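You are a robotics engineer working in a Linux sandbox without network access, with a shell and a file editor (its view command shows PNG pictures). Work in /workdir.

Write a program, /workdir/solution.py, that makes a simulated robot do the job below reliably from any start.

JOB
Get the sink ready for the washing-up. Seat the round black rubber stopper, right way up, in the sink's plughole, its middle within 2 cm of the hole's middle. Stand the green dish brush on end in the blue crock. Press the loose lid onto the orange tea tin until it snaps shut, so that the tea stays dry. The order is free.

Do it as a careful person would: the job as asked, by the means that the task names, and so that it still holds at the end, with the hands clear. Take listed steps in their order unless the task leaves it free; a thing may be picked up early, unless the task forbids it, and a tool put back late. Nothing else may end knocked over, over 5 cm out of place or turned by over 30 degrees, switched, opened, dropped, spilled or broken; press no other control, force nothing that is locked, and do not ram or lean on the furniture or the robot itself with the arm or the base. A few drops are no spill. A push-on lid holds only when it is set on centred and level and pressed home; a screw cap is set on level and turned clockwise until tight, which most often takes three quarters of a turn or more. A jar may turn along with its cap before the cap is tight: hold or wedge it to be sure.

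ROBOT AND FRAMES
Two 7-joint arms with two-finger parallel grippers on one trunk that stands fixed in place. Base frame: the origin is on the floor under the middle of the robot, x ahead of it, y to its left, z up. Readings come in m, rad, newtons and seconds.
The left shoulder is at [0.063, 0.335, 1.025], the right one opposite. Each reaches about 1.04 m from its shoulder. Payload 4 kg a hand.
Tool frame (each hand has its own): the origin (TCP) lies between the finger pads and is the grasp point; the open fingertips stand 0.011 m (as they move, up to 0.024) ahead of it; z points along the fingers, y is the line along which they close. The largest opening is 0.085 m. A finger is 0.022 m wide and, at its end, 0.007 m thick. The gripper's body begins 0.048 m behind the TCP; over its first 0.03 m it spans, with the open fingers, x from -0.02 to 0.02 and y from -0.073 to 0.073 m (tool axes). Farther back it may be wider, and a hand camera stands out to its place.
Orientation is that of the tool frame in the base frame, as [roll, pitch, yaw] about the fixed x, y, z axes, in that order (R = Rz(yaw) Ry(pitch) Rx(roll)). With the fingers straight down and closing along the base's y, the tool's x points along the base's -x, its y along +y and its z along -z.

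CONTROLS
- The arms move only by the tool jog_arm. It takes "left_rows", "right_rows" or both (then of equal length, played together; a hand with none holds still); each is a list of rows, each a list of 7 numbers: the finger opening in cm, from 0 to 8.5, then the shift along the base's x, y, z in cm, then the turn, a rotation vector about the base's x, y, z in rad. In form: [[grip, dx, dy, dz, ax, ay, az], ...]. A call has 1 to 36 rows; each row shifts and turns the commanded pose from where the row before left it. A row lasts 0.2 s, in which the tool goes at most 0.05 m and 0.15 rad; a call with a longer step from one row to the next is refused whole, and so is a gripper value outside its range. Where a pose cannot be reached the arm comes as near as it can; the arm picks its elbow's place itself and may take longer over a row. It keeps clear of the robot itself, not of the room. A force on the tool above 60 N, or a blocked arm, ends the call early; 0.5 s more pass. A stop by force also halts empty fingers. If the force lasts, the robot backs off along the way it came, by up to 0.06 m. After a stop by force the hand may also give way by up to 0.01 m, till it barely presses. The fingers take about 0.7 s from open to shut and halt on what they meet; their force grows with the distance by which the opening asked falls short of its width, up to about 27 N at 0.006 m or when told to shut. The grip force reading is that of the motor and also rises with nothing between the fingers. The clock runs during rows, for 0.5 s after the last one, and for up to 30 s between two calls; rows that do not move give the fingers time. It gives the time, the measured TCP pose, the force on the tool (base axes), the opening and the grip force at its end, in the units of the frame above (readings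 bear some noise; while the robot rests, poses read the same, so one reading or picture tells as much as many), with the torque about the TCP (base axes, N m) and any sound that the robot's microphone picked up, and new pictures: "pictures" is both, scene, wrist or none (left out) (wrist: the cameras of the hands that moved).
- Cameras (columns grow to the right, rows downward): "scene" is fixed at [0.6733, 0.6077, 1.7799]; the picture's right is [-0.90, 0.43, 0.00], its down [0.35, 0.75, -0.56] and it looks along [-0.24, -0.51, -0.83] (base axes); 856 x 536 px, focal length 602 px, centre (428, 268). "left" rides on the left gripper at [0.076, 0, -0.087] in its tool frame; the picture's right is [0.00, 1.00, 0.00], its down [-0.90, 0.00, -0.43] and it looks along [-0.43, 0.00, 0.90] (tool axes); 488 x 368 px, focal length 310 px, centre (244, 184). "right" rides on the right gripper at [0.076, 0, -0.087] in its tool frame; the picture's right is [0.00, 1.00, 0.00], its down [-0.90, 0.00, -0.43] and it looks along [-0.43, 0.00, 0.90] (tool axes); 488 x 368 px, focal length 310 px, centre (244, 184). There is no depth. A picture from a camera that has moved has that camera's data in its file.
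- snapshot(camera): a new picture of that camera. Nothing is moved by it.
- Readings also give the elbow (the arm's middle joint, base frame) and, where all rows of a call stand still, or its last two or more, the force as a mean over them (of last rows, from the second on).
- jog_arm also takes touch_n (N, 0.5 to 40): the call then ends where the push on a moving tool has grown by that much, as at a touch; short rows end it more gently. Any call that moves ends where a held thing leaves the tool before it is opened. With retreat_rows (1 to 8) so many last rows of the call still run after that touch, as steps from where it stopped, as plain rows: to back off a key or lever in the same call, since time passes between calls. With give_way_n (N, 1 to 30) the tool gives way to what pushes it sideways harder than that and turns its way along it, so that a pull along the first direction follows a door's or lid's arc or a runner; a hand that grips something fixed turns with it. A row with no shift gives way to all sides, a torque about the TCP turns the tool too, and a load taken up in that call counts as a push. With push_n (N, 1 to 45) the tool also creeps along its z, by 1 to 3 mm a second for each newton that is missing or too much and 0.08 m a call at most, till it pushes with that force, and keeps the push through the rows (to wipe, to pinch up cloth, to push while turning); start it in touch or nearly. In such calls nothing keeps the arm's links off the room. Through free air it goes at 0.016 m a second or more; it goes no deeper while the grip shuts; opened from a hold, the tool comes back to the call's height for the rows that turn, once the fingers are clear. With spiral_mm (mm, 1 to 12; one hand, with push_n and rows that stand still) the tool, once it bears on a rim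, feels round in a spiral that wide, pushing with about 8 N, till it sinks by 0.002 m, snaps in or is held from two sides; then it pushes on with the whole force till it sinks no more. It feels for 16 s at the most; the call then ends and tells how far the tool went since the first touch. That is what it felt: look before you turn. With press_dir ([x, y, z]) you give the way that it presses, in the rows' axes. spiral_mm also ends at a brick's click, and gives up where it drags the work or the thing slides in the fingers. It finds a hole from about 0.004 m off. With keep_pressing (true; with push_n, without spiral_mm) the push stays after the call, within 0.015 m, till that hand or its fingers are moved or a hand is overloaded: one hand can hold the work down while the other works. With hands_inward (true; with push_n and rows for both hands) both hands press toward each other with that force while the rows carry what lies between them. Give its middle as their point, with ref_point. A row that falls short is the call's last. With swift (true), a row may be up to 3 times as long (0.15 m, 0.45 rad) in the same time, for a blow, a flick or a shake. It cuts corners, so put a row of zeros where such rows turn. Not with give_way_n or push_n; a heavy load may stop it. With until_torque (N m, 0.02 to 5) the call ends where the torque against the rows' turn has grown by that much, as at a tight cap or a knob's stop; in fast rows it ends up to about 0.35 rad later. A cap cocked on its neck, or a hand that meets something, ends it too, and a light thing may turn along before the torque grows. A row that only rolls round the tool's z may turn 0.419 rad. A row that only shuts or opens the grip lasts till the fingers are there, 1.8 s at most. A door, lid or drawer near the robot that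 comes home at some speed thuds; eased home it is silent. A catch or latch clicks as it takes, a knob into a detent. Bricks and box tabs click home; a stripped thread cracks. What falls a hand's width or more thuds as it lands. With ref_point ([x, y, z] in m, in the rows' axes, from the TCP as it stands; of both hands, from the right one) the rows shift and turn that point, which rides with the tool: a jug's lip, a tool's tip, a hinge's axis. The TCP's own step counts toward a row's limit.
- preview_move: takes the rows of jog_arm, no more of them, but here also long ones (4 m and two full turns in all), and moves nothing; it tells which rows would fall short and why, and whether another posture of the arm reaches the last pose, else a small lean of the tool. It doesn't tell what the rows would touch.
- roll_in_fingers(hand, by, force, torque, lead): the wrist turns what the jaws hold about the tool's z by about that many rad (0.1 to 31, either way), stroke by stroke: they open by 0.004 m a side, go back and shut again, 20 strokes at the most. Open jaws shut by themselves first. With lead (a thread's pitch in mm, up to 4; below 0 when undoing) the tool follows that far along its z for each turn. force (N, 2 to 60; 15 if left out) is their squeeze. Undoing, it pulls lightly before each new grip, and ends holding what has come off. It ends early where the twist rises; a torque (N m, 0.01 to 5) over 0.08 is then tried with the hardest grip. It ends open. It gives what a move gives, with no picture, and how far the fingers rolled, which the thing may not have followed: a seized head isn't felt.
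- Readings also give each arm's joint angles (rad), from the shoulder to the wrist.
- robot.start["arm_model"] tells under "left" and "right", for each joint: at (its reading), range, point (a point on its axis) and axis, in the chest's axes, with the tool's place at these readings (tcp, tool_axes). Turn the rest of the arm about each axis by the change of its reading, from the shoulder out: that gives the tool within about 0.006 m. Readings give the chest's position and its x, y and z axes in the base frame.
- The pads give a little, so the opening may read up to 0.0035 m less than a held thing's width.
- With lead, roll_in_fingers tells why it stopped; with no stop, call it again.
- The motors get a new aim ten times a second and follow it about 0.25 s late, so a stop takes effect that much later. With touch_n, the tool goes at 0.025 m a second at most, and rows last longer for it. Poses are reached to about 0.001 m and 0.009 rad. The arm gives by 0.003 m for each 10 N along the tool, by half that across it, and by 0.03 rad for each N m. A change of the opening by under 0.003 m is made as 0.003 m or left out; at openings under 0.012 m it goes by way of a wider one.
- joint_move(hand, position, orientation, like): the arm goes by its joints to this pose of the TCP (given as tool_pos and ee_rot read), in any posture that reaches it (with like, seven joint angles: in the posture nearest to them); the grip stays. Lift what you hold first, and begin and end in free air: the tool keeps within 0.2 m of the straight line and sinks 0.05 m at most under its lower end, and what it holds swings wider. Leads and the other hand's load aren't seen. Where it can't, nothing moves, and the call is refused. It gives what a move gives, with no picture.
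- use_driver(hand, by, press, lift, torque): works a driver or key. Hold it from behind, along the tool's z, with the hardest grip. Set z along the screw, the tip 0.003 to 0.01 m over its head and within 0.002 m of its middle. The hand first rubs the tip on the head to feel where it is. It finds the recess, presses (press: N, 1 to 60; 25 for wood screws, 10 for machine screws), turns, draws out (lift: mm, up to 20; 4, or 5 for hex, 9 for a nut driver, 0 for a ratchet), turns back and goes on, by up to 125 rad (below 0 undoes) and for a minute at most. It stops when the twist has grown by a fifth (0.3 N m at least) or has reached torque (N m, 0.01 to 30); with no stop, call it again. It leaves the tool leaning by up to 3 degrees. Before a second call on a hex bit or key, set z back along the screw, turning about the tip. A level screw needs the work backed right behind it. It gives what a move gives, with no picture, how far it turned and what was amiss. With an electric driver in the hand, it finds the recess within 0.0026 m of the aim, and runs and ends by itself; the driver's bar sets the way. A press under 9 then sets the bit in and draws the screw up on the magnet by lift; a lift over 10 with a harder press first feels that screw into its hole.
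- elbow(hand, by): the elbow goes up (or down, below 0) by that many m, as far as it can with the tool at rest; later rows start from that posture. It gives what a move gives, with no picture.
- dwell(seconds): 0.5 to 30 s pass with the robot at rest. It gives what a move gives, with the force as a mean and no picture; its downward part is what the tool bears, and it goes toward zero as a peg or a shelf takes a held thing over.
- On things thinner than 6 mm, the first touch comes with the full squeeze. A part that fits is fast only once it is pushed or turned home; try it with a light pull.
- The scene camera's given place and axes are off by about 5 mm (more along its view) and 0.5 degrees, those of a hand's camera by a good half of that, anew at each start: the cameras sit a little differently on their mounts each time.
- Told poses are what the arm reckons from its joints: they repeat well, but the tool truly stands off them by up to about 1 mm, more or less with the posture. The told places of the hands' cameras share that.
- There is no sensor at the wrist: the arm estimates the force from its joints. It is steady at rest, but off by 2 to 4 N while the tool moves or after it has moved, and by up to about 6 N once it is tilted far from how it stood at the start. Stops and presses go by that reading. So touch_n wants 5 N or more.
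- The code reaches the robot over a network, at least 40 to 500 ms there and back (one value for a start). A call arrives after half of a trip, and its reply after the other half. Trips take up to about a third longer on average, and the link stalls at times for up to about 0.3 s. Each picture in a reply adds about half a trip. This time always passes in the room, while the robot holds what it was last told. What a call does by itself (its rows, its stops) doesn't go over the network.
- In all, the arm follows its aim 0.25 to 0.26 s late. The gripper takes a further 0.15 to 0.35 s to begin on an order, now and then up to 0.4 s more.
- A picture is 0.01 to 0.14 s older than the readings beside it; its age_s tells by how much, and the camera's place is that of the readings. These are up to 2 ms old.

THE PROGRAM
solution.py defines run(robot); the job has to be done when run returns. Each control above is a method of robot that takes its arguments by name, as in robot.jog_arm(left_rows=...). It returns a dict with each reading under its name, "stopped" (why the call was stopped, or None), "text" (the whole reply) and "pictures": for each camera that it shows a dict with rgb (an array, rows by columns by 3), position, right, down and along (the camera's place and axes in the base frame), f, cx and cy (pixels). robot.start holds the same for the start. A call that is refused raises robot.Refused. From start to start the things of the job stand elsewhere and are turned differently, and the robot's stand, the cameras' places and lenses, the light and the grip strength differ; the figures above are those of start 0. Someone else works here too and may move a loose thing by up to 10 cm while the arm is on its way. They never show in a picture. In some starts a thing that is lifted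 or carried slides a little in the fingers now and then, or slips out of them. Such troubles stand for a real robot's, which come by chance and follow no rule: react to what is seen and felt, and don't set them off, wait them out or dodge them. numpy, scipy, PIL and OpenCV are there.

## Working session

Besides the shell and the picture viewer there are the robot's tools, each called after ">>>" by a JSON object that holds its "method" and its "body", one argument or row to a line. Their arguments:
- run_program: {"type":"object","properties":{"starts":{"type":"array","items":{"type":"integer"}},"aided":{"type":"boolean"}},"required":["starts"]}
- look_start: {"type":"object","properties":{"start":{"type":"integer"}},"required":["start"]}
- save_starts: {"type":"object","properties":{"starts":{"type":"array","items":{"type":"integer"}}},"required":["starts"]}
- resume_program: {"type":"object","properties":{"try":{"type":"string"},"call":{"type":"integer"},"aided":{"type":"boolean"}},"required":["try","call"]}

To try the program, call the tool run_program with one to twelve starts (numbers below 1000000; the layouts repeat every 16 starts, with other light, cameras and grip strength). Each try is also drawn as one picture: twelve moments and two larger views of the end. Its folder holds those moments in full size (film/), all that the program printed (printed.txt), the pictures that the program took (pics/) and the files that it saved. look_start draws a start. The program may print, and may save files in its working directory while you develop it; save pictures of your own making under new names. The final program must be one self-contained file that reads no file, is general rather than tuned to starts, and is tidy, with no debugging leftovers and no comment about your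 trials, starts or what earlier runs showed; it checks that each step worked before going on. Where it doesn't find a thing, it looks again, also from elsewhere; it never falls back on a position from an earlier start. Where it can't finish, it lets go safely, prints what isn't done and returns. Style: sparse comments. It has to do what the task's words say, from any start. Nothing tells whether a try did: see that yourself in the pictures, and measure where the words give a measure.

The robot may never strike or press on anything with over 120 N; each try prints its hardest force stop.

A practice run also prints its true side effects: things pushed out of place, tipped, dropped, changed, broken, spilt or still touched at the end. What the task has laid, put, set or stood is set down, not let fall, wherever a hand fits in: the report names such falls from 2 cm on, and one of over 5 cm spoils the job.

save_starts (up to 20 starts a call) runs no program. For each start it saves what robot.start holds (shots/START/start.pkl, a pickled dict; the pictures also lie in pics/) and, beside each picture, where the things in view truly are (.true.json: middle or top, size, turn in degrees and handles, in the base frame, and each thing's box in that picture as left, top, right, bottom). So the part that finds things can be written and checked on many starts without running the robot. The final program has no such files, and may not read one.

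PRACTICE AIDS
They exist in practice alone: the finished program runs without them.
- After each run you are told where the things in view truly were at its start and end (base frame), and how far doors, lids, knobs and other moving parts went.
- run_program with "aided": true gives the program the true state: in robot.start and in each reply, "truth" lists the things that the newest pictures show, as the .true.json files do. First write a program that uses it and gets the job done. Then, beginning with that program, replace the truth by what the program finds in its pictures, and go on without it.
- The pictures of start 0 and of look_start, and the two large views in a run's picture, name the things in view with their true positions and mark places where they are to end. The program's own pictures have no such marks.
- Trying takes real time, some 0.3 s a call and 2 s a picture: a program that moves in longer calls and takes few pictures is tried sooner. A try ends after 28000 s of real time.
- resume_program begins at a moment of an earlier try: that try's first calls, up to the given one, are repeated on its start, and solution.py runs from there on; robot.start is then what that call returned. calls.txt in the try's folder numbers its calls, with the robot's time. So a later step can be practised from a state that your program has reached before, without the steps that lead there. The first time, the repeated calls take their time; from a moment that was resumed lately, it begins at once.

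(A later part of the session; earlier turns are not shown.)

```bash
cd /workdir; ls dev; cat dev/build.sh; wc -l dev/p*.py; cat dev/p4_job.py
```

```text
ba.py
build.sh
c1.py
data.py
e1.py
e2.py
e3.py
e4.py
e5.py
e6.py
e7.py
e8.py
ed.py
exp_base.py
final_v1.py
k0.py
lay.py
lib.py
mont.py
o1.py
o2.py
o3.py
old
p0_head.py
p1_vision.py
p2_plan.py
p3_robot.py
p4_job.py
p5_debug.py
p6_inject.py
p7_resume.py
sb.sh
sm.sh
t43.py
tb.py
tb2.py
tc.py
tc2.py
te.py
tf.py
tf2.py
tf3.py
tfl.py
th.py
tl.py
tp.py
tr.py
tr2.py
truth.py
tt.py
tv.py
tv2.py
tv3.py
tv4.py
tv5.py
util.py
v1.py
v2.py
v3.py
#!/bin/sh
cd /workdir/dev
python3 - "$@" <<'P'
import sys
parts=['p0_head.py','p1_vision.py','p2_plan.py','p3_robot.py','p4_job.py']
s='\n\n\n'.join(open(p).read().strip('\n') for p in parts)+'\n'
if 'final' not in sys.argv: s+=open('p5_debug.py').read()
if 'drop' in sys.argv: s+=f'\nSEED = 0\nDROP = {sys.argv[2:]}\n'+open('p6_inject.py').read()
if 'lean' in sys.argv: s+='\n_lg = lid_grasps\nlid_grasps = lambda lid, leans: _lg(lid, [0.25] if len(leans) > 1 else leans)\n'
compile(s,'solution.py','exec')
open('../solution.py','w').write(s)
print(len(s.splitlines()),'lines')
P
   74 dev/p0_head.py
  327 dev/p1_vision.py
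  152 dev/p2_plan.py
  264 dev/p3_robot.py
  539 dev/p4_job.py
   99 dev/p5_debug.py
   19 dev/p6_inject.py
    5 dev/p7_resume.py
 1479 total
# ---------------------------------------------------------------- the job

# Scores from which a match counts: with a second view that agrees, and on its own.
LIKELY = {'plughole': 0.5, 'stopper': 0.6, 'lid': 0.62, 'tin': 0.55, 'crock': 0.55, 'brush': 0.8}
SURE = {'plughole': np.inf, 'stopper': 0.85, 'lid': 0.8, 'tin': np.inf, 'crock': 0.8, 'brush': 0.8}
# Places to look at, from the plughole.
LOOKOUTS = {COUNTER: [(-0.05, 0.55), (-0.2, 0.8), (0.12, 0.38), (0.12, 0.75), (-0.22, 0.38), (-0.05, 0.95), (0.15, 0)],
            BASIN: [(-0.16, 0.08), (-0.16, -0.1)]}
TRAVEL = COUNTER + HEADROOM + 0.07
CROCK_FLOOR = COUNTER + 0.013
LID_SEAT = COUNTER + 0.1
# Places along the brush, from its middle toward its head.
HANDLE, NECK, BRUSH_BALANCE = (-0.08, -0.066, -0.054, -0.042), (0.01, 0.045, 0.055), 0.03

# Ways to set the lid on: the quarter turn of the hand, and the side of the corner that is hooked first.
HOOKS = list(product(np.arange(4) * np.pi / 2, (-1, 1)))

Grip = namedtuple('Grip', 'opening squeeze thickest balls')
# held tells how the thing will sit in the tool frame.
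Grasp = namedtuple('Grasp', 'p R cost held')


def top_of(name, thing):
    return thing.pos + (SHAPES[name].top if name in SHAPES else 0.02) * Z


def fingertip_drop(R, width):
    """How far the lowest corner of the fingers lies under the TCP."""
    return np.abs(R[2]) @ [0.011, width / 2 + 0.007, finger_tip(width)]


def stopper_grasps(stopper):
    for yaw, lean in product(np.arange(12) * np.pi / 6, (0, -0.2, 0.2)):
        R = downward(yaw) @ turn(Y, lean)
        p = stopper.pos + 0.022 * Z - 0.012 * R[:, 2]
        yield Grasp(p, R, 6 * abs(lean), R.T @ (stopper.pos - p))


def lid_grasps(lid, leans):
    for quarter, lean in product(range(4), leans):
        R = downward(lid.yaw + quarter * np.pi / 2) @ turn(Y, lean)
        p = lid.pos + 0.008 * Z - (fingertip_drop(R, 0.08) - 0.007) / np.cos(lean) * R[:, 2]
        x, _, z = R.T @ (lid.pos - p)
        yield Grasp(p, R, 10 * abs(lean), np.array([x, z, -lean]))


def brush_grasps(brush, holds):
    """Grasps at these places along the brush, whose longer end is then the one to go down."""
    leans = (-0.5, -0.25, 0, 0.2, 0.35, 0.55, 0.75)
    for along, lean, side, roll in product(holds, leans, (0, np.pi), (0, -0.25, 0.25, -0.5, 0.5)):
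        end = -np.sign(along)
        down = end * heading(brush.yaw)
        R = turn(down, roll) @ turn(np.cross(down, Z), lean) @ downward(brush.yaw + side)
        spot, tip = brush_spine(brush, [along, 0.108 * end])
        drop = max(fingertip_drop(R, 0.022), fingertip_drop(R, 0.045) - 0.003)
        depth = (brush.pos[2] + 0.001 + drop - spot[2]) / -R[2, 2]
        if depth < 0.022:
            p = spot - depth * R[:, 2]
            bulge = (brush.pos[2] + 0.02 - tip[2]) * (end > 0) * Z
            cost = 250 * max(depth - 0.01, 0) + 3 * abs(roll) + abs(lean - 0.5)
            yield Grasp(p, R, cost, np.array([tip - p, unit(tip - spot), bulge]) @ R)


def lid_balls(held):
    x, z, pitch = held
    middles = np.array(list(product((-0.024, 0, 0.024), (-0.024, 0, 0.024), [-0.008]))) @ turn(Y, pitch).T
    return np.column_stack([middles + [x, 0, z], np.full(9, 0.018)])


def brush_balls(held):
    tip, line, _ = held
    return np.column_stack([tip - np.outer(np.linspace(0.02, 0.2, 6), line), np.full(6, 0.025)])


def stopper_balls(held):
    return np.array([[*held, 0.02]])


GRIPS = {'stopper': Grip(0.05, 0, 0.03, stopper_balls),
         'lid': Grip(OPEN, 0.066, 0.084, lid_balls),
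         'brush': Grip(0.045, 0, 0.035, brush_balls)}


def stopper_route(hole, held, p, R, middle, spin):
    """Turn the hand in the middle of the basin, then carry the stopper low to the plughole."""
    frames = [turn(Z, share * spin) @ R for share in (0, 0.5, 1)]
    seat = hole.pos + 0.002 * Z - frames[2] @ held
    return ([(p, R)] + [(middle + p[2] * Z, frame) for frame in frames]
            + [(middle + (seat[2] + 0.025) * Z, frames[2]), (seat + 0.025 * Z, frames[2]), (seat, frames[2])])


def lid_route(tin, held, yaw, side):
    """Hook one corner of the tilted lid over the tin's corner, draw it tight, level it and lower it."""
    x, z, pitch = held
    out = heading(yaw + side * np.pi / 4)
    level = downward(yaw) @ turn(Y, -pitch)

    def pose(beyond, height, tilt):
        T = turn(np.cross(Z, out), tilt)
        middle = top_of('tin', tin) + (0.048 + beyond) * out + height * Z - 0.048 * T @ out
        return middle - T @ level @ [x, 0, z], T @ level

    watch = pose(0, 0.09, 0)[0] - 0.05 * heading(yaw)
    return [(watch, level), pose(0.006, 0.014, 0.19), pose(0.006, -0.005, 0.19), pose(-0.005, -0.005, 0.19),
            pose(-0.005, -0.005, 0), pose(-0.004, -0.022, 0)]


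def brush_route(crock, held, yaw, lean, shift):
    """Lower the brush into the crock with the fingers closing along yaw, then draw the hand back and up."""
    tip, line, bulge = held
    line = unit(line * [1, 0, 1])
    across = heading(yaw)
    down = turn(across, lean) @ -Z
    R = np.column_stack([down, across, np.cross(down, across)]) @ np.array([line, Y, np.cross(line, Y)])
    stand = crock.pos * [1, 1, 0] + CROCK_FLOOR * Z - R @ (tip + bulge) + shift * np.cross(across, Z)
    back = stand - 0.06 * R[:, 2]
    return [(stand + 0.195 * Z, R), (stand, R), (back, R), (back + 0.13 * Z, R)]


class Finder(Body):
    """Finds the things with the hands' cameras."""

    def __init__(self, robot):
        super().__init__(robot)
        self.things = self.room.things
        self.doubtful = {'crock', 'tin', 'lid', 'brush'}
        self.first_views = [self.look(hand, robot.start['pictures'][hand]) for hand in HANDS]

    def accept(self, name, thing, view, earlier, within=0.015):
        """Take a match that is sure, or that a view from elsewhere bears out."""
        agrees = any(gap(thing.pos, other.pos) < within and gap(view.eye, eye) > 0.07
                     for other, eye in earlier if other.score > 0.4)
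        earlier.append((thing, view.eye))
        if thing.score > (LIKELY if agrees else SURE)[name]:
            self.things[name] = thing
            return True
        return False

    def find_plughole(self):
        """Take the plughole's place from a close view that another view bears out."""
        region = (0.35, -0.7), (0.9, -0.05)
        earlier = [(match(view, 'plughole', BASIN, *region), view.eye) for view in self.first_views]
        for place in (0.55, -0.33), (0.5, -0.2), (0.48, -0.43), (0.42, -0.3), (0.6, -0.25):
            view = self.peer(np.array([*place, BASIN]), 'right', 0.55)
            if self.accept('plughole', match(view, 'plughole', BASIN, *region), view, earlier, 0.01):
                return view
        raise Trouble('the plughole is not to be found')

    def search(self, names, floors, views=()):
        """Look around until each of the things is found; a doubtful match gets a closer look."""
        wanted = {name: [] for name in names}
        leads = [(1.0, name, self.things.pop(name)) for name in names if name in self.things]
        lookouts = [self.room.at(*place, floor) for floor in floors for place in LOOKOUTS.get(floor, [])]
        views, closer = list(views), 0
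        while wanted:
            leads = sorted((lead for lead in leads if lead[1] in wanted), key=lambda lead: lead[0])
            if views:
                view = views.pop()
            elif leads and closer < 2:
                view, closer = self.glance(top_of(*leads.pop()[1:]), 0.33), closer + 1
            elif lookouts:
                view, closer = self.glance(lookouts.pop(0), 0.48), 0
            else:
                raise Trouble(f'not found: {", ".join(wanted)}')
            for name in list(wanted) if view else []:
                thing = max((match(view, name, floor, *self.room.region(floor)) for floor in floors),
                            key=lambda thing: thing.score)
                if thing.score > 0.4:
                    leads.append((thing.score, name, thing))
                    if self.accept(name, thing, view, wanted[name]):
                        del wanted[name]

    def glance(self, point, distance):
        """A view of a point by an empty hand, or None if neither gets there."""
        near = 'left' if point[1] > 0 else 'right'
        for hand in (near, OTHER[near]):
            if self.load[hand] is None:
                with suppress(Trouble):
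                    if gap(self.pose(OTHER[hand])[0], point) < 0.33:
                        self.park(OTHER[hand])
                    return self.peer(point, hand, distance)
        return None

    def review(self, view, name):
        """Update a thing from a view of its surroundings; tells how far it moved, or None if it doesn't show."""
        known = self.things[name]
        if name == 'brush' and brush_in_place(view, known):
            return 0.0
        thing = match(view, name, known.pos[2], known.pos[:2] - 0.13, known.pos[:2] + 0.13)
        if thing.score < LIKELY[name]:
            return 0.0 if thing.score > 0.3 and gap(thing.pos, known.pos) < 0.007 else None
        period = {'lid': np.pi / 2, 'tin': np.pi / 2, 'brush': 2 * np.pi}.get(name)
        spin = (thing.yaw - known.yaw + period / 2) % period - period / 2 if period else 0.0
        self.things[name] = thing._replace(yaw=known.yaw + spin)
        return gap(thing.pos, known.pos) + 0.05 * abs(spin)

    def confirm(self, view, name):
        moved = self.review(view, name)
        if moved is None or moved > 0.018:
            self.doubtful.add(name)
            raise Trouble(f'the {name} is not where it was')
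        return self.things[name]


class Job(Finder):
    """The three steps; each can be begun anew after any trouble."""

    def __init__(self, robot):
        super().__init__(robot)
        self.held = self.source = None
        self.pressed = self.inverted = False
        self.setbacks = 0

    def holder(self):
        return next((hand for hand in HANDS if self.load[hand] is not None), None)

    def survey(self):
        """Find the sink and whatever on the counter is in doubt."""
        if 'plughole' not in self.things:
            self.first_views.append(self.find_plughole())
        names = sorted(self.doubtful & {'crock', 'tin'} if not self.first_views else self.doubtful)
        views, self.first_views = self.first_views, []
        self.search(names, [COUNTER], views)
        self.doubtful.clear()

    def way_down(self, p, R, height=TRAVEL):
        """Poses from the travelling height to p; into the basin they lead past the spout."""
        near = p - 0.045 * R[:, 2]
        if p[2] < COUNTER:
            return [(self.room.at(-0.16, 0.02, z), R) for z in (height, 0.76)] + [(near, R), (p, R)]
        inward = 0.08 * ramp(near[0] - 0.3 * R[0, 2], 0.62, 0.74)
        return [(np.array([near[0] - inward, near[1], max(height, near[2] + 0.03)]), R), (near, R), (p, R)]

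    def pick_plans(self, name, hands, grasps):
        routes = [self.way_down(grasp.p, grasp.R) for grasp in grasps]
        skip = ['handle' if name == 'brush' else name] + ['tin'] * int(self.things[name].pos[2] > COUNTER)
        costs = [grasp.cost + 0.4 * self.setbacks * self.rng.random() for grasp in grasps]
        return [plan for hand in hands for plan in self.plan(hand, routes, costs, GRIPS[name].opening, skip)]

    def pick(self, name, plans, grasps):
        """Take hold of a thing by the best of the plans, looking again on the way down; gives the last view."""
        planned, grip = self.things[name], GRIPS[name]
        plan = self.begin(plans, f'the {name}')
        hand, grasp = plan.hand, grasps[plan.index]
        self.exit[hand] = [p for p, _ in plan.route[-3::-1]]
        if planned.pos[2] > BASIN:
            self.confirm(self.look(hand), name)
        self.set_grip(hand, grip.opening)
        self.follow(hand, plan.route[1:-1])
        for _ in range(3):
            view = self.look(hand)
            thing = self.confirm(view, name)
            spin = turn(Z, thing.yaw - planned.yaw)
            p, R = thing.pos + spin @ (grasp.p - planned.pos), spin @ grasp.R
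            miss = np.linalg.norm(self.pose(hand)[0] - p + 0.045 * R[:, 2])
            self.move(hand, p - 0.045 * R[:, 2], R, within=0.001)
            if miss < 0.005:
                break
        for aside in (0, 0.003, -0.003):
            self.move(hand, p + aside * R[:, 1] - 0.035 * R[:, 2], R, within=0.001)
            if not self.move(hand, p + aside * R[:, 1], R, touch=6) or self.pose(hand)[0][2] < p[2] + 0.004:
                break
            self.move(hand, self.pose(hand)[0] - 0.02 * R[:, 2])
        else:
            raise Trouble(f'a finger came down on the {name}')
        self.set_grip(hand, grip.squeeze)
        if not grip.squeeze + 0.008 < self.width(hand) < grip.thickest:
            self.set_grip(hand, grip.opening)
            raise Trouble(f'the fingers missed the {name}')
        self.held, self.load[hand] = grasp.held, grip.balls(grasp.held)
        self.source = name, self.things.pop(name), p, R
        self.move(hand, self.pose(hand)[0] + 0.025 * Z, step=0.01)
        return view

    def set_down(self):
        """Lay a thing that is still held on a free spot, the way it lay."""
        hand, (name, thing, p, R) = self.holder(), self.source
        if name == 'stopper':
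            spots = product((-0.2, -0.16), (-0.06, 0.06), [BASIN])
        else:
            spots = product(np.arange(-0.24, 0.1, 0.05), np.arange(0.4, 0.9, 0.05), [COUNTER])
        ends = [thing._replace(pos=self.room.at(*spot), yaw=thing.yaw + spin)
                for spot, spin in product(spots, np.arange(12) * np.pi / 6)]
        height = TRAVEL + max(self.overhang(hand, R) - 0.05, 0)
        routes, costs = [], []
        for end in ends:
            spin = turn(Z, end.yaw - thing.yaw)
            routes.append(self.way_down(end.pos + spin @ (p - thing.pos), spin @ R, height))
            span = np.outer(np.linspace(-0.16, 0.11, 8), heading(end.yaw)) * (name == 'brush')
            free = self.room.clearance(end.pos + span + 0.14 * Z).min()
            costs.append(5 * ramp(free, 0.14, 0.06) + 3 * gap(end.pos, thing.pos) + self.rng.random()
                         + 2 * (1 - np.cos(end.yaw)) * (name == 'brush') if free > 0.06 else np.inf)
        plan = self.begin(self.plan(hand, routes, costs, GRIPS[name].opening), 'a free spot')
        self.exit[hand] = [p for p, _ in plan.route[-3::-1]]
        end, rest = ends[plan.index], plan.route[-1]
        if name != 'brush':
            self.follow(hand, plan.route[1:-1])
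        elif self.move(hand, *plan.route[1], touch=12):
            heavy = np.sign(BRUSH_BALANCE - (p - thing.pos) @ heading(thing.yaw))
            self.trail(hand, rest[0], 0.13 * heavy * heading(end.yaw))
        self.lower(hand, *rest, 0)
        self.set_grip(hand, GRIPS[name].opening)
        self.things[name] = end
        self.withdraw(hand)
        self.set_grip(hand, OPEN)

    def trail(self, hand, rest, ahead):
        """Right a brush that has swung down in the fingers: stand its low end ahead, press and draw the hand back."""
        p, R = self.pose(hand)
        route = [(place + 0.02 * Z, R) for place in (p, p + ahead, rest + ahead)]
        if self.plan(hand, [route], [0], here=True):
            self.follow(hand, route[:2])
            if self.move(hand, *route[2], touch=8):
                for _ in range(3):
                    self.rows(hand, [np.r_[-100 * ahead / 60, 0, 0, 0]] * 20, push_n=10, press_dir=[0, 0, -1])

    def seat_stopper(self):
        hand, hole = 'right', self.things['plughole']
        self.search(['stopper'], [BASIN])
        if gap(self.things['stopper'].pos, hole.pos) < 0.01:
            return True
        self.park('left')
        grasps = list(stopper_grasps(self.things['stopper']))
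        self.pick('stopper', self.pick_plans('stopper', [hand], grasps), grasps)
        p, R = self.pose(hand)
        middle = self.room.at(-0.13, 0, 0)
        spins = np.arange(-16, 17) * np.pi / 12
        routes = [stopper_route(hole, self.held, p, R, middle, spin) for spin in spins]
        route = self.best(self.plan(hand, routes, 0.2 * np.abs(spins), 0.05, here=True), 'the plughole').route
        self.exit[hand] = [self.room.at(-0.16, 0.02, z) for z in (0.76, TRAVEL)]
        self.follow(hand, route[1:-1])
        seat, R = route[-1]
        if self.lower(hand, seat, R, 0.012) > 0.015:
            raise Trouble('the stopper does not come to rest in the plughole')
        self.set_grip(hand, 0.05)
        self.things['stopper'] = hole
        self.move(hand, seat + 0.06 * Z)
        return gap(self.confirm(self.look(hand), 'stopper').pos, hole.pos) < 0.01

    def close_tin(self):
        hand = 'left'
        self.search(['lid'], [COUNTER, LID_SEAT, BASIN])
        self.park('right')
        if self.inverted:
            self.turn_lid_over(hand)
            self.search(['lid'], [COUNTER])
        lid = self.things['lid']
        on_tin = lid.pos[2] > COUNTER
        if on_tin and not self.pressed:
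            return self.press_lid(hand)
        self.pressed = False
        if on_tin:
            lid = self.things['lid'] = lid._replace(pos=lid.pos * [1, 1, 0] + top_of('tin', self.things['tin']) * Z)
        askew = on_tin * unit(lid.pos - top_of('tin', self.things['tin']))
        grasps = [grasp._replace(cost=grasp.cost + then.cost + 2 * abs(grasp.R[:, 1] @ askew))
                  for grasp in lid_grasps(lid, (0, -0.25, 0.25)) for then in self.tin_plans(hand, grasp.held)[:1]]
        view = self.pick('lid', self.pick_plans('lid', [hand], grasps), grasps)
        self.inverted = lid_inverted(view, self.source[1])
        if on_tin or self.inverted:
            raise Trouble('the lid lay askew or upside down')
        self.set_lid(hand)
        return self.press_lid(hand)

    def turn_lid_over(self, hand):
        """Take the lid with the hand leaning one way, and lean it the other way so that it tips off its edge."""
        self.inverted = False
        grasps = list(lid_grasps(self.things['lid'], [1.05]))
        self.pick('lid', self.pick_plans('lid', [hand], grasps), grasps)
        name, lid, _, R = self.source
        R = R @ turn(Y, -2.0)
        self.source = name, lid, lid.pos + self.overhang(hand, R) * Z, R
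        self.set_down()

    def tin_plans(self, hand, held):
        tin = self.things['tin']
        routes = [lid_route(tin, held, tin.yaw + quarter, side)[:4] for quarter, side in HOOKS]
        costs = [1 - route[0][1][:, 0] @ self.pose(hand)[1][:, 0] for route in routes]
        return self.plan(hand, routes, costs, OPEN, ['tin', 'lid'])

    def set_lid(self, hand):
        plan = self.begin(self.tin_plans(hand, self.held), 'the tin')
        quarter, side = HOOKS[plan.index]
        self.exit[hand] = [plan.route[0][0]]
        view = self.look(hand)
        self.held = held_lid(view, *self.pose(hand), self.held)
        self.load[hand] = lid_balls(self.held)
        tin = self.confirm(view.hide(placed(self.load[hand], *self.pose(hand))), 'tin')
        route = lid_route(tin, self.held, tin.yaw + quarter, side)
        self.move(hand, *route[1], step=0.02, within=0.0012)
        for pose in route[2:-1]:
            if self.move(hand, *pose, step=0.003, touch=6):
                break
        touched = self.move(hand, *route[-1], step=0.002, touch=5)
        p, R = self.pose(hand)
        foot = p + R @ [self.held[0], 0, self.held[1]]
        if not touched or foot[2] > LID_SEAT + 0.007:
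            raise Trouble('the lid does not slip over the rim')
        self.set_grip(hand, OPEN)
        self.things['tin'] = tin._replace(pos=foot * [1, 1, 0] + COUNTER * Z)
        self.things['lid'] = tin._replace(pos=foot * [1, 1, 0] + LID_SEAT * Z)
        self.move(hand, p + 0.06 * Z)

    def press_lid(self, hand):
        """Press the seated lid with the shut fingers, harder and harder, until it is heard to snap."""
        if not self.exit[hand]:
            p = top_of('lid', self.things['lid'])
            ways = list(product(np.arange(8) * np.pi / 4, (0, 0.25)))
            routes = [self.way_down(p + 0.03 * Z, downward(yaw) @ turn(Y, lean)) for yaw, lean in ways]
            route = self.begin(self.plan(hand, routes, [10 * lean for _, lean in ways]), 'the tin').route
            self.exit[hand] = [route[0][0]]
            self.follow(hand, route[1:-1])
        lid = self.confirm(self.look(hand), 'lid')
        self.pressed = True
        self.set_grip(hand, 0)
        R = self.pose(hand)[1]
        p = top_of('lid', lid) + fingertip_drop(R, 0) * Z
        self.move(hand, p + 0.018 * Z, R)
        if not self.move(hand, p - 0.008 * Z, R, step=0.004, touch=5) or self.pose(hand)[0][2] > p[2] + 0.008:
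            raise Trouble('the lid does not sit on the tin')
        for force in (20, 30, 38, 45):
            if not self.snapped:
                self.rows(hand, np.zeros((10, 6)), push_n=force, press_dir=[0, 0, -1])
        if not self.snapped:
            self.rows(hand, [(0, 0, -0.1, 0, 0, 0)] * 4)
        return self.snapped

    def crock_plans(self, hand, held, here=False):
        yaws = [np.arctan2(*self.pose(hand)[1][1::-1, 1])] if here else np.arange(16) * np.pi / 8
        ways = list(product(yaws, (0, -0.1, 0.1, -0.2, 0.2), (0, -0.007, 0.007) if here else [0]))
        routes = [brush_route(self.things['crock'], held, *way) for way in ways]
        costs = [2 + 2 * route[0][1][2, 2] + 2 * abs(way[1]) + 50 * abs(way[2]) for route, way in zip(routes, ways)]
        return self.plan(hand, routes, costs, GRIPS['brush'].opening, ['brush'], here)

    def standing_plans(self, grasps):
        """Plans for those grasps with which the brush can also be stood in the crock."""
        options, plans = {}, []
        for plan in sorted(self.pick_plans('brush', HANDS, grasps), key=lambda plan: plan.cost):
            options.setdefault((plan.hand, plan.index), plan)
        for plan in list(options.values())[:40]:
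            if len(plans) < 10:
                plans += [plan._replace(cost=plan.cost + then.cost)
                          for then in self.crock_plans(plan.hand, grasps[plan.index].held)[:1]]
        return plans

    def pick_brush(self):
        """Take the brush by the handle, as it stands straighter on its head; turn it first if it lies badly."""
        for holds, dearest in ((HANDLE, 5.5), (HANDLE, 7), (HANDLE + NECK, np.inf)):
            self.search(['brush'], [COUNTER, BASIN])
            for hand in HANDS:
                self.park(hand)
            grasps = list(brush_grasps(self.things['brush'], holds))
            plans = [plan for plan in self.standing_plans(grasps) if plan.cost < dearest]
            if plans:
                return self.pick('brush', plans, grasps)
            grasps = list(brush_grasps(self.things['brush'], HANDLE + NECK))
            self.pick('brush', self.pick_plans('brush', HANDS, grasps), grasps)
            self.set_down()
        raise Trouble('no grasp takes the brush to the crock')

    def watch_brush(self, hand):
        """Bring the other hand to see the held brush and the crock from the side."""
        across = np.arctan2(*self.pose(hand)[1][1::-1, 1])
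        sights = [(np.cos(dip) * heading(across + side + off) - np.sin(dip) * Z, 2 * abs(off) + 2 * abs(dip - 0.55))
                  for side, off, dip in product((0, np.pi), (0, -0.4, 0.4, -0.8, 0.8), (0.4, 0.6, 0.8))]
        return self.peer(top_of('crock', self.things['crock']) + 0.07 * Z, OTHER[hand], 0.36, sights)

    def lower_brush(self, hand):
        self.park(OTHER[hand])
        self.begin(self.crock_plans(hand, self.held), 'the crock')
        view = self.watch_brush(hand)
        seen = held_brush(view, *self.pose(hand))
        if seen and np.linalg.norm(seen[0]) > np.linalg.norm(self.held[0]) - 0.025:
            self.held[:2] = seen
        self.load[hand] = brush_balls(self.held)
        self.confirm(view, 'crock')
        route = self.best(self.crock_plans(hand, self.held, here=True), 'the crock').route
        self.move(hand, *route[0])
        self.exit[hand] = [route[0][0]]
        if self.lower(hand, *route[1], 0.025) > 0.03:
            raise Trouble('the brush does not reach the bottom of the crock')
        if (self.review(self.look(OTHER[hand]), 'crock') or 0) > 0.018:
            raise Trouble('the crock is not where it was')
        self.set_grip(hand, GRIPS['brush'].opening)
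        self.exit[hand] = [p for p, _ in route[2:]]
        self.withdraw(hand)

    def stand_brush(self):
        if 'brush' not in self.things:
            self.room.standing = True
            view = self.glance(top_of('crock', self.things['crock']), 0.33)
            if view and brush_in_crock(view, self.things['crock']):
                return True
            self.room.standing = False
        self.pick_brush()
        hand = self.holder()
        self.lower_brush(hand)
        self.room.standing = True
        return brush_in_crock(self.look(OTHER[hand]), self.things['crock'])

    def recover(self):
        """Come to rest aloft, with the empty hands open."""
        for hand, _ in product(HANDS, range(2)):
            with suppress(Trouble):
                if self.load[hand] is not None:
                    self.rows(hand, np.zeros((4, 6)))
                self.withdraw(hand)
                if self.load[hand] is None:
                    self.set_grip(hand, OPEN)

    def attempt(self, step, tries=10):
        for self.setbacks in range(tries):
            try:
                if self.holder():
                    self.set_down()
                self.survey()
                if step():
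                    return True
            except Trouble as trouble:
                print(f'Trying again: {trouble}')
            finally:
                self.recover()
        if self.holder():
            with suppress(Trouble):
                self.set_down()
            self.recover()
        return False


def run(robot):
    job = Job(robot)
    steps = {'seating the stopper in the plughole': job.seat_stopper,
             'snapping the lid onto the tea tin': job.close_tin,
             'standing the brush in the crock': job.stand_brush}
    for aim, step in steps.items():
        if not job.attempt(step):
            print(f'Not done: {aim}')
    for hand in HANDS:
        with suppress(Trouble):
            job.park(hand)
```

```bash
cd /workdir; cat dev/p0_head.py dev/p3_robot.py; cat dev/p5_debug.py dev/p7_resume.py dev/truth.py
```

```text
"""Get the sink ready: stopper in the plughole, lid on the tea tin, brush in the crock."""
from collections import namedtuple
from contextlib import suppress
from itertools import product

import cv2
import numpy as np
from scipy.ndimage import map_coordinates
from scipy.optimize import least_squares
from scipy.spatial.transform import Rotation as Rot

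Y, Z = np.eye(3)[1:]
COUNTER, BASIN = 0.832, 0.611
CAMERA = np.array([0.076, 0, -0.087])
SIGHT = np.array([-0.28, 0, 0.96])
OPEN = 0.085
HANDS = ('left', 'right')
OTHER = {'left': 'right', 'right': 'left'}
# Between two places the whole arm and its load stay this high above the counter.
HEADROOM = 0.175

Shape = namedtuple('Shape', 'half corner top')
SHAPES = {
    'plughole': Shape(0.033, 0.033, 0.001),
    'stopper': Shape(0.0425, 0.0425, 0.003),
    'lid': Shape(0.0385, 0.016, 0.0165),
    'tin': Shape(0.036, 0.015, 0.113),
    'crock': Shape(0.057, 0.057, 0.160),
}
# pos is the middle of the thing's foot. A brush's yaw points to its head, and it is flat when on its back.
Thing = namedtuple('Thing', 'pos yaw score flat', defaults=[False])


class Trouble(Exception):
    """A step did not go as planned."""


class Refusal(Trouble):
    """The robot would not make a move."""


def turn(axis, angle):
    return Rot.from_rotvec(np.multiply(axis, angle)).as_matrix()


def heading(yaw):
    return np.array([np.cos(yaw), np.sin(yaw), 0.0])


def unit(v):
    return v / np.maximum(np.linalg.norm(v, axis=-1, keepdims=True), 1e-9)


def gap(a, b):
    return float(np.linalg.norm(np.subtract(a, b)[:2]))


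def downward(yaw):
    """Tool frame with the fingers straight down and the camera on the side of yaw."""
    return turn(Z, yaw) @ np.diag([1.0, -1.0, -1.0])


def aligned(a, b):
    """The least rotation that takes direction a to direction b."""
    return Rot.align_vectors([b], [a])[0].as_matrix()


def brush_spine(brush, along):
    """Points in the middle of a lying brush's handle, so far from its centre toward the head."""
    heights = [0.009] * 4 if brush.flat else [0.006, 0.013, 0.030, 0.032]
    rise = np.interp(along, [-0.11, -0.0575, 0.04, 0.11], heights)
    return brush.pos + np.multiply.outer(along, heading(brush.yaw)) + np.multiply.outer(rise, Z)


# ---------------------------------------------------------------- moving and looking

Plan = namedtuple('Plan', 'cost hand index route posture')


class Body:
    """The robot with what it knows of the room."""

    def __init__(self, robot):
        self.robot, self.now = robot, robot.start
        chest = np.array(self.now['chest position'])
        self.arms = {hand: Arm(self.now['arm_model'][hand], chest) for hand in HANDS}
        self.grip = dict.fromkeys(HANDS, OPEN)
        self.load = dict.fromkeys(HANDS)
        self.exit = {hand: [] for hand in HANDS}
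        self.errors = {hand: [] for hand in HANDS}
        self.room = Room()
        self.rng = np.random.default_rng(1)
        self.snapped = False

    def call(self, control, **arguments):
        try:
            self.now = getattr(self.robot, control)(**arguments)
        except self.robot.Refused as refusal:
            raise Refusal(str(refusal)) from None
        self.snapped |= 'snap' in str(self.now.get('heard'))
        return self.now['stopped'] or ''

    def pose(self, hand):
        return np.array(self.now[f'{hand}_tool_pos']), Rot.from_euler('xyz', self.now[f'{hand}_ee_rot']).as_matrix()

    def joints(self, hand):
        return np.array(self.now[f'{hand}_joint angles'])

    def width(self, hand):
        return self.now[f'{hand}_width']

    def shape(self, hand):
        load = [] if self.load[hand] is None else [self.load[hand]]
        return np.concatenate([hand_balls(self.width(hand))] + load)

    def overhang(self, hand, R):
        """How far the load reaches under the TCP, with the tool in this frame."""
        return np.max(self.load[hand][:, 3] - self.load[hand][:, :3] @ R[2])

    def other_arm(self, hand, loaded=True):
        other = OTHER[hand]
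        balls = self.shape(other) if loaded else hand_balls(self.width(other))
        middles, radii = self.arms[other].balls(self.joints(other)[None], balls)
        return np.column_stack([middles[0], radii])

    def spare(self, hand, middles, radii, skip=()):
        """Free distance around each ball."""
        nearest = self.room.clearance(middles, skip)
        for *middle, radius in self.other_arm(hand)[PADS:]:
            nearest = np.minimum(nearest, np.linalg.norm(middles - middle, axis=-1) - radius - 0.035)
        return nearest - radii

    def aloft(self, hand, q):
        """Free distance of postures between two places."""
        middles, radii = self.arms[hand].balls(q, self.shape(hand))
        height = middles[..., 2] - radii - COUNTER - HEADROOM
        height[middles[..., 0] < 0.2] = 1
        return np.minimum(self.spare(hand, middles, radii) - 0.015, height).min(1)

    def plan(self, hand, routes, costs, width=None, skip=(), here=False):
        """Plans for the routes that the arm can follow untouched, best first."""
        if not routes:
            return []
        arm, now = self.arms[hand], self.joints(hand)
        balls = hand_balls(self.width(hand) if width is None else width)
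        p, R = dense(routes)

        def crowding(spare):
            spare = spare.reshape(len(spare), -1, spare.shape[-1]).min(1)
            return np.where(spare.min(1) > 0, 2 * ramp(spare[:, PADS:].min(1), 0.03, 0) ** 2, np.inf)

        spare = self.spare(hand, p[:, :, None] + balls[:, :3] @ R.swapaxes(-1, -2), balls[:, 3], skip)
        wrists = np.linalg.norm(p - 0.31 * R[..., 2] - arm.point[1], axis=-1).max(1)
        rough = np.add(costs, crowding(spare)) + np.where(wrists < 0.725, 0, np.inf)
        index = np.array([i for i in np.argsort(rough)[:160] if np.isfinite(rough[i])], int)
        if not len(index):
            return []
        tries = 1 if here else 8
        index = np.repeat(index, tries)
        q = arm.seeds(self.rng, len(index))
        q[::tries] = now
        path, good = [], True
        for k in range(p.shape[1]):
            q, reached = arm.solve(q, p[index, k], R[index, k], 8 if k else 35)
            path.append(q)
            good = good & reached
        if not good.any():
            return []
        path, index = np.stack(path, 1)[good], index[good]
        middles, radii = arm.balls(path.reshape(-1, 7), balls)
        slack = np.minimum(path - arm.low, arm.high - path).min(1)
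        jump = np.abs(np.diff(path, axis=1, prepend=path[:, :1])).max((1, 2))
        total = (np.take(costs, index) + crowding(self.spare(hand, middles, radii, skip).reshape(*path.shape[:2], -1))
                 + ramp(slack, 0.45, 0.1).sum(1) + 2 * ramp(jump, 0.5, 1) + 0.06 * np.abs(path[:, 0] - now).sum(1)
                 + 0.3 * np.abs(path[..., 2]).max(1) ** 2 + ramp(np.abs(path[..., 5]).min(1), 0.25, 0))
        if not here:
            total[self.aloft(hand, path[:, 0]) < 0] = np.inf
        order = [i for i in np.argsort(total) if np.isfinite(total[i])]
        return [Plan(total[i], hand, index[i], routes[index[i]], path[i, 0]) for i in order]

    @staticmethod
    def best(plans, what):
        if not plans:
            raise Trouble(f'no free way to {what}')
        return plans[0]

    def way(self, hand, goal):
        """Postures that lead to goal by free straight lines in joint space, or None."""
        arm, start = self.arms[hand], self.joints(hand)
        least = min(0, self.aloft(hand, start[None])[0]) - 0.004

        def free(a, b):
            q = np.linspace(*np.broadcast_arrays(np.atleast_2d(a), np.atleast_2d(b)), 20)
            return self.aloft(hand, q.reshape(-1, 7)).reshape(20, -1).min(0) > least

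        def length(a, b):
            return np.linalg.norm((a - b) * [1, 1.3, 0.8, 1, 0.5, 0.6, 0.3], axis=-1)

        if free(start, goal)[0]:
            return [goal]
        vias = start + (goal - start) * self.rng.random((400, 1))
        vias += self.rng.normal(size=vias.shape) * self.rng.uniform(0.05, 0.6, (400, 1)) - [0, 0.1, 0, 0.1, 0, 0, 0]
        vias = np.clip(vias, arm.low + 0.2, arm.high - 0.2)
        vias = vias[self.aloft(hand, vias) > 0.01][:150]
        if not len(vias):
            return None
        first, last = free(start, vias), free(vias, goal)
        if (first & last).any():
            return [min(vias[first & last], key=lambda v: length(start, v) + length(v, goal)), goal]
        pairs = sorted(product(vias[first], vias[last]),
                       key=lambda v: length(start, v[0]) + length(*v) + length(v[1], goal))[:200]
        fits = np.flatnonzero(free(*np.swapaxes(pairs, 0, 1))) if pairs else []
        return [*pairs[fits[0]], goal] if len(fits) else None

    def begin(self, plans, what):
        """Take the arm to the start of the best plan that it can get to."""
        tried = []
        for hand in HANDS:
            self.withdraw(hand)
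        for plan in sorted(plans, key=lambda plan: plan.cost):
            if len(tried) < 20 and all(np.abs(plan.posture - posture).max() > 0.3 for posture in tried):
                tried.append(plan.posture)
                stops = self.way(plan.hand, plan.posture)
                with suppress(Refusal):
                    for stop in stops or ():
                        self.swing(plan.hand, stop)
                    if stops:
                        return plan
        raise Trouble(f'no free way to {what}')

    def swing(self, hand, goal):
        start = self.joints(hand)
        parts = int(np.ceil(np.abs((goal - start) * [1, 1, 1, 1, 0.8, 1, 0.5]).max() / 0.6 + 1e-6))
        for q in np.linspace(start, goal, parts + 1)[1:]:
            p, R, _, _ = self.arms[hand].forward(q[None])
            stopped = self.call('joint_move', hand=hand, position=p[0].tolist(), like=q.tolist(),
                                orientation=Rot.from_matrix(R[0]).as_euler('xyz').tolist())
            self.check_load(hand)
            if stopped:
                raise Trouble(stopped)

    def check_load(self, hand):
        if self.load[hand] is not None and self.width(hand) < self.grip[hand] + 0.005:
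            self.load[hand] = None
            raise Trouble('it slipped out of the fingers')

    def rows(self, hand, rows, **options):
        rows = [[100 * self.grip[hand], *map(float, row)] for row in rows]
        stopped = self.call('jog_arm', **{f'{hand}_rows': rows}, **options)
        self.check_load(hand)
        return stopped

    def move(self, hand, p, R=None, step=0.03, touch=None, within=0.0025):
        """Go straight to a pose; with touch, tells whether the hand met something on the way."""
        R = self.pose(hand)[1] if R is None else R
        options = {'touch_n': touch} if touch else {}
        for attempt in range(4):
            here, frame = self.pose(hand)
            shift, spin = p - here, Rot.from_matrix(R @ frame.T).as_rotvec()
            if attempt and np.linalg.norm(shift) < within and np.linalg.norm(spin) < 0.025:
                return False
            count = min(36, int(max(np.linalg.norm(shift) / step, np.linalg.norm(spin) / 0.1)) + 1)
            stopped = self.rows(hand, [np.r_[100 * shift, spin] / count] * count, **options)
            if touch and 'as much as was asked' in stopped:
                return True
            if stopped:
                raise Trouble(stopped)
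        if np.linalg.norm(p - self.pose(hand)[0]) > max(within, 0.004):
            raise Trouble('the arm falls short')
        return False

    def lower(self, hand, p, R, beyond):
        """Sink until something bears the load, and tell how far above p; an early touch is tried again."""
        for _ in range(3):
            if not self.move(hand, p - beyond * Z, R, touch=5):
                return np.inf
            if self.pose(hand)[0][2] < p[2] + 0.01:
                break
        return self.pose(hand)[0][2] - p[2]

    def follow(self, hand, poses):
        for p, R in poses:
            if self.move(hand, p, R, touch=12):
                raise Trouble('something is in the way')

    def withdraw(self, hand):
        """Back the hand off and raise it by the way it came."""
        if self.exit[hand]:
            p, R = self.pose(hand)
            self.move(hand, p + (-0.04 * R[:, 2] if self.load[hand] is None else 0.03 * Z), within=0.02)
        for p in self.exit[hand]:
            if p[2] > self.pose(hand)[0][2]:
                self.move(hand, p, step=0.04, within=0.005)
        self.exit[hand] = []

    def set_grip(self, hand, width):
        if width > self.grip[hand]:
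            self.load[hand] = None
        if width != self.grip[hand]:
            self.grip[hand] = width
            self.rows(hand, np.zeros((3, 6)))

    def look(self, hand, picture=None):
        picture = picture or self.robot.snapshot(camera=hand)['pictures'][hand]
        p, R = self.pose(hand)
        errors = self.errors[hand]
        if self.width(hand) > 0.0845 and len(errors) < 5:
            errors += camera_errors(View(picture), p, R)
        own = placed(hand_balls(self.width(hand))[:PADS + 8] * [1, 1, 1, 1.15], p, R)
        return View(picture, R @ np.median(errors, 0) if errors else 0.0).hide(np.r_[own, self.other_arm(hand, False)])

    def peer(self, point, hand, distance, sights=None):
        """Bring a hand's camera to look at a point, from above or along one of the (sight, cost) pairs."""
        if sights is None:
            distance = max(distance, COUNTER + HEADROOM + 0.13 - point[2])
            sights = [(-Z, 0.0)] + [(np.sin(lean) * heading(yaw) - np.cos(lean) * Z, 3 * lean)
                                    for lean in (0.2, 0.4, 0.65) for yaw in np.arange(8) * np.pi / 4]
        routes, costs = [], []
        for (sight, cost), farther in product(sights, (0, 0.06, 0.14)):
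            eye = point - (distance + farther) * sight
            line = np.linspace(eye, point - 0.1 * sight, 12)
            hidden = ramp(self.spare(hand, line, -0.035).min(), 0.075, 0.035)
            for R in turn(sight, np.arange(8)[:, None] * np.pi / 4) @ aligned(SIGHT, sight):
                routes.append([(eye - R @ CAMERA, R)])
                costs.append(cost + 4 * farther + 3 * hidden + 0.5 * self.rng.random())
        self.begin(self.plan(hand, routes, costs), 'a place to look from')
        return self.look(hand)

    def park(self, hand):
        """Put an arm out of the other's way."""
        side = 1 if hand == 'left' else -1
        routes = [[(np.array([x, side * y, 1.25]), downward(yaw))]
                  for x, y, yaw in product((0.3, 0.36), (0.36, 0.42, 0.5), np.arange(8) * np.pi / 4)]
        costs = [3 * p[0] - 3 * abs(p[1]) for (p, _), in routes]
        if side * self.pose(hand)[0][1] < 0.35 or self.pose(hand)[0][0] > 0.37:
            self.begin(self.plan(hand, routes, costs), 'a resting place')




import time as _time, sys as _sys, pickle as _pickle
_N = {'plughole': "sink's plughole", 'stopper': 'rubber sink stopper', 'lid': 'lid', 'tin': 'tea tin', 'crock': 'utensil crock', 'brush': 'dish brush'}
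_T = {}
_C = [0]
_log = open('log.txt', 'w')
def _p(*a):
    print(f'[{_C[0]}]', ' '.join(map(str, a)).replace('np.float64', ''), file=_log, flush=True)
def _f(v, k=1000, d=1):
    return np.round(np.array(v, float) * k, d).tolist()
class _Spy:
    def __init__(s, r):
        s.r = r; s.start = r.start; s.Refused = r.Refused; s.note(r.start)
    def note(s, o):
        for t in o.get('truth') or []:
            old = _T.get(t['name'])
            if old and t['name'] in _N.values() and 'centre' in t and np.linalg.norm(np.subtract(old['centre'], t['centre'])) > 0.003:
                _p('   T', t['name'], t['centre'], t['yaw'], t['tilt'])
            _T[t['name']] = t
    def __getattr__(s, n):
        def f(**k):
            _C[0] += 1
            o = getattr(s.r, n)(**k); s.note(o)
            if o.get('stopped') or o.get('heard'):
                h = k.get('hand') or ('left' if 'left_rows' in k else 'right')
                _p('   stop', n, (o.get('stopped') or '')[:70], o.get('heard'), o.get(h + '_tool_pos'), o.get(h + '_contact_force'))
            return o
        return f
_match = match
def match(view, name, floor, low, high):
    t = _match(view, name, floor, low, high); T = _T.get(_N[name]); e = ''
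    if T:
        per = 360 if name == 'brush' else 90
        e = (_f((t.pos - T.get('centre', T.get('top')))[:2]), round((np.degrees(t.yaw) - T['yaw'] + per / 2) % per - per / 2, 1) if name in ('lid', 'tin', 'brush') else '')
    if t.score > 0.3: _p('  match', name, floor, round(t.score, 2), _f(t.pos[:2], 1, 3), e)
    return t
def _wrap(o, n, show):
    g = getattr(o, n) if not isinstance(o, dict) else o[n]
    def f(*a, **k):
        t0 = _time.process_time()
        try:
            r = g(*a, **k)
        except Trouble as t:
            _p(n, 'TROUBLE', str(t)[:100]); raise
        s = show(a, r)
        if s is not None: _p(n, s, f'{_time.process_time() - t0:.1f}s')
        return r
    if isinstance(o, dict): o[n] = f
    else: setattr(o, n, f)
_wrap(Job, 'plan', lambda a, r: (a[1], len(a[2]), len(r), round(r[0].cost, 2) if r else None) if (not r or len(a[2][0]) > 1) and len(a[2]) not in (80, 8) else None)
_wrap(Job, 'begin', lambda a, r: (a[2], r.hand, round(r.cost, 2), _f(r.route[0][0], 1, 3), _f(r.route[0][1][:, 2], 1, 2), _f(a[0].joints(r.hand) - r.posture, 1, 1) if np.abs(a[0].joints(r.hand) - r.posture).max() > .15 else ''))
_wrap(Job, 'set_grip', lambda a, r: (a[1], a[2], a[0].width(a[1]), _f(a[0].pose(a[1])[0], 1, 4), a[0].now[a[1] + '_gripper_force']) if a[2] in (0, 0.066) else None)
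for _n in ('seat_stopper', 'close_tin', 'stand_brush', 'set_down', 'survey'):
    _wrap(Job, _n, lambda a, r: (r, a[0].now['time_s']) if r is not None else None)
_wrap(globals(), 'held_lid', lambda a, r: (_f(a[3]), None if r is None else _f(r), _f(a[2].T @ (np.array(_T['lid']['centre']) - a[1])) if 'lid' in _T else ''))
_wrap(globals(), 'held_brush', lambda a, r: None if r is None else (_f(r[0]), _f(r[1], 1, 2)))
_wrap(globals(), 'lid_inverted', lambda a, r: r)
_wrap(Job, 'lower', lambda a, r: round(r, 4))
_wrap(globals(), 'brush_in_place', lambda a, r: r)
_call = Body.call
_H = {}
def _cl(self, control, **k):
    try:
        r = _call(self, control, **k)
        h = self.holder()
        if h and _N[self.source[0]] in _T:
            p, R = self.pose(h); t = _T[_N[self.source[0]]]; loc = R.T @ (t['centre'] - p)
            if 'loc' not in _H: _H.update(loc=loc, t0=self.now['time_s'])
            if np.linalg.norm(loc - _H['loc']) > 0.0045:
                _p('SLID', self.source[0], _f(loc - _H['loc'], 1000, 0), 'tilt', t['tilt'], 'z', t['centre'][2], 'after', round(self.now['time_s'] - _H['t0'], 1)); _H['loc'] = loc
        else: _H.clear()
        return r
    except Refusal as r:
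        if 'like' in k:
            h = k['hand']; q = np.linspace(self.joints(h), k['like'], 8)
            m, rad = self.arms[h].balls(q, hand_balls(self.width(h))); o = self.other_arm(h, False)
            d = np.linalg.norm(m[:, :, None] - o[:, :3], axis=-1) - rad[:, None] - o[:, 3]
            own = np.linalg.norm(m[:, :-10, None] - m[:, None, -10:-5], axis=-1) - rad[:-10, None] - rad[-10:-5]
            _p('REFUSED', h, _f(q[0], 1, 2), _f(q[-1], 1, 2), _f(k['position'], 1, 3), 'other', round(d.min(), 3), [int(i) for i in np.unravel_index(d.argmin(), d.shape)], 'own', round(own.min(), 3))
        raise
Body.call = _cl
_pick = Job.pick
def _pk(self, name, *a):
    v = _pick(self, name, *a); _p('picked', name, [_f(x) for x in self.held] if name == 'brush' else _f(self.held)); return v
Job.pick = _pk
_views = []
_look = Body.look
def _lk(self, hand, picture=None):
    v = _look(self, hand, picture)
    _views.append(dict(call=_C[0], hand=hand, eye=v.eye, free=np.packbits(v.free > 0), truth=dict(_T), pose=self.pose(hand), width=self.width(hand), held=getattr(self, 'held', None) if self.holder() else None))
    return v
Body.look = _lk
_run = run
def run(robot):
    try:
        _run(_Spy(robot))
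    finally:
        _pickle.dump(_views, open('views.pkl', 'wb'))

def run(robot):
    import pickle
    spy = _Spy(robot)
    S = pickle.load(open('/workdir/shots/107/start.pkl', 'rb')) if 0 else None
import json,pickle,glob,os
def truth(s):
    d={}
    for c in('scene','left','right'):
        for t in json.load(open(f'/workdir/shots/{s}/pics/000_{c}.true.json'))['things']:
            d.setdefault(t['name'],t)
    return d
def start(s): return pickle.load(open(f'/workdir/shots/{s}/start.pkl','rb'))
if __name__=='__main__':
    for s in range(16):
        print('---',s, start(s)['pictures']['scene']['position'], start(s)['left_tool_pos'], start(s)['right_tool_pos'],start(s)['chest position'])
        for n,t in truth(s).items():
            print('  ',n,{k:v for k,v in t.items() if k not in('name','box')})
```

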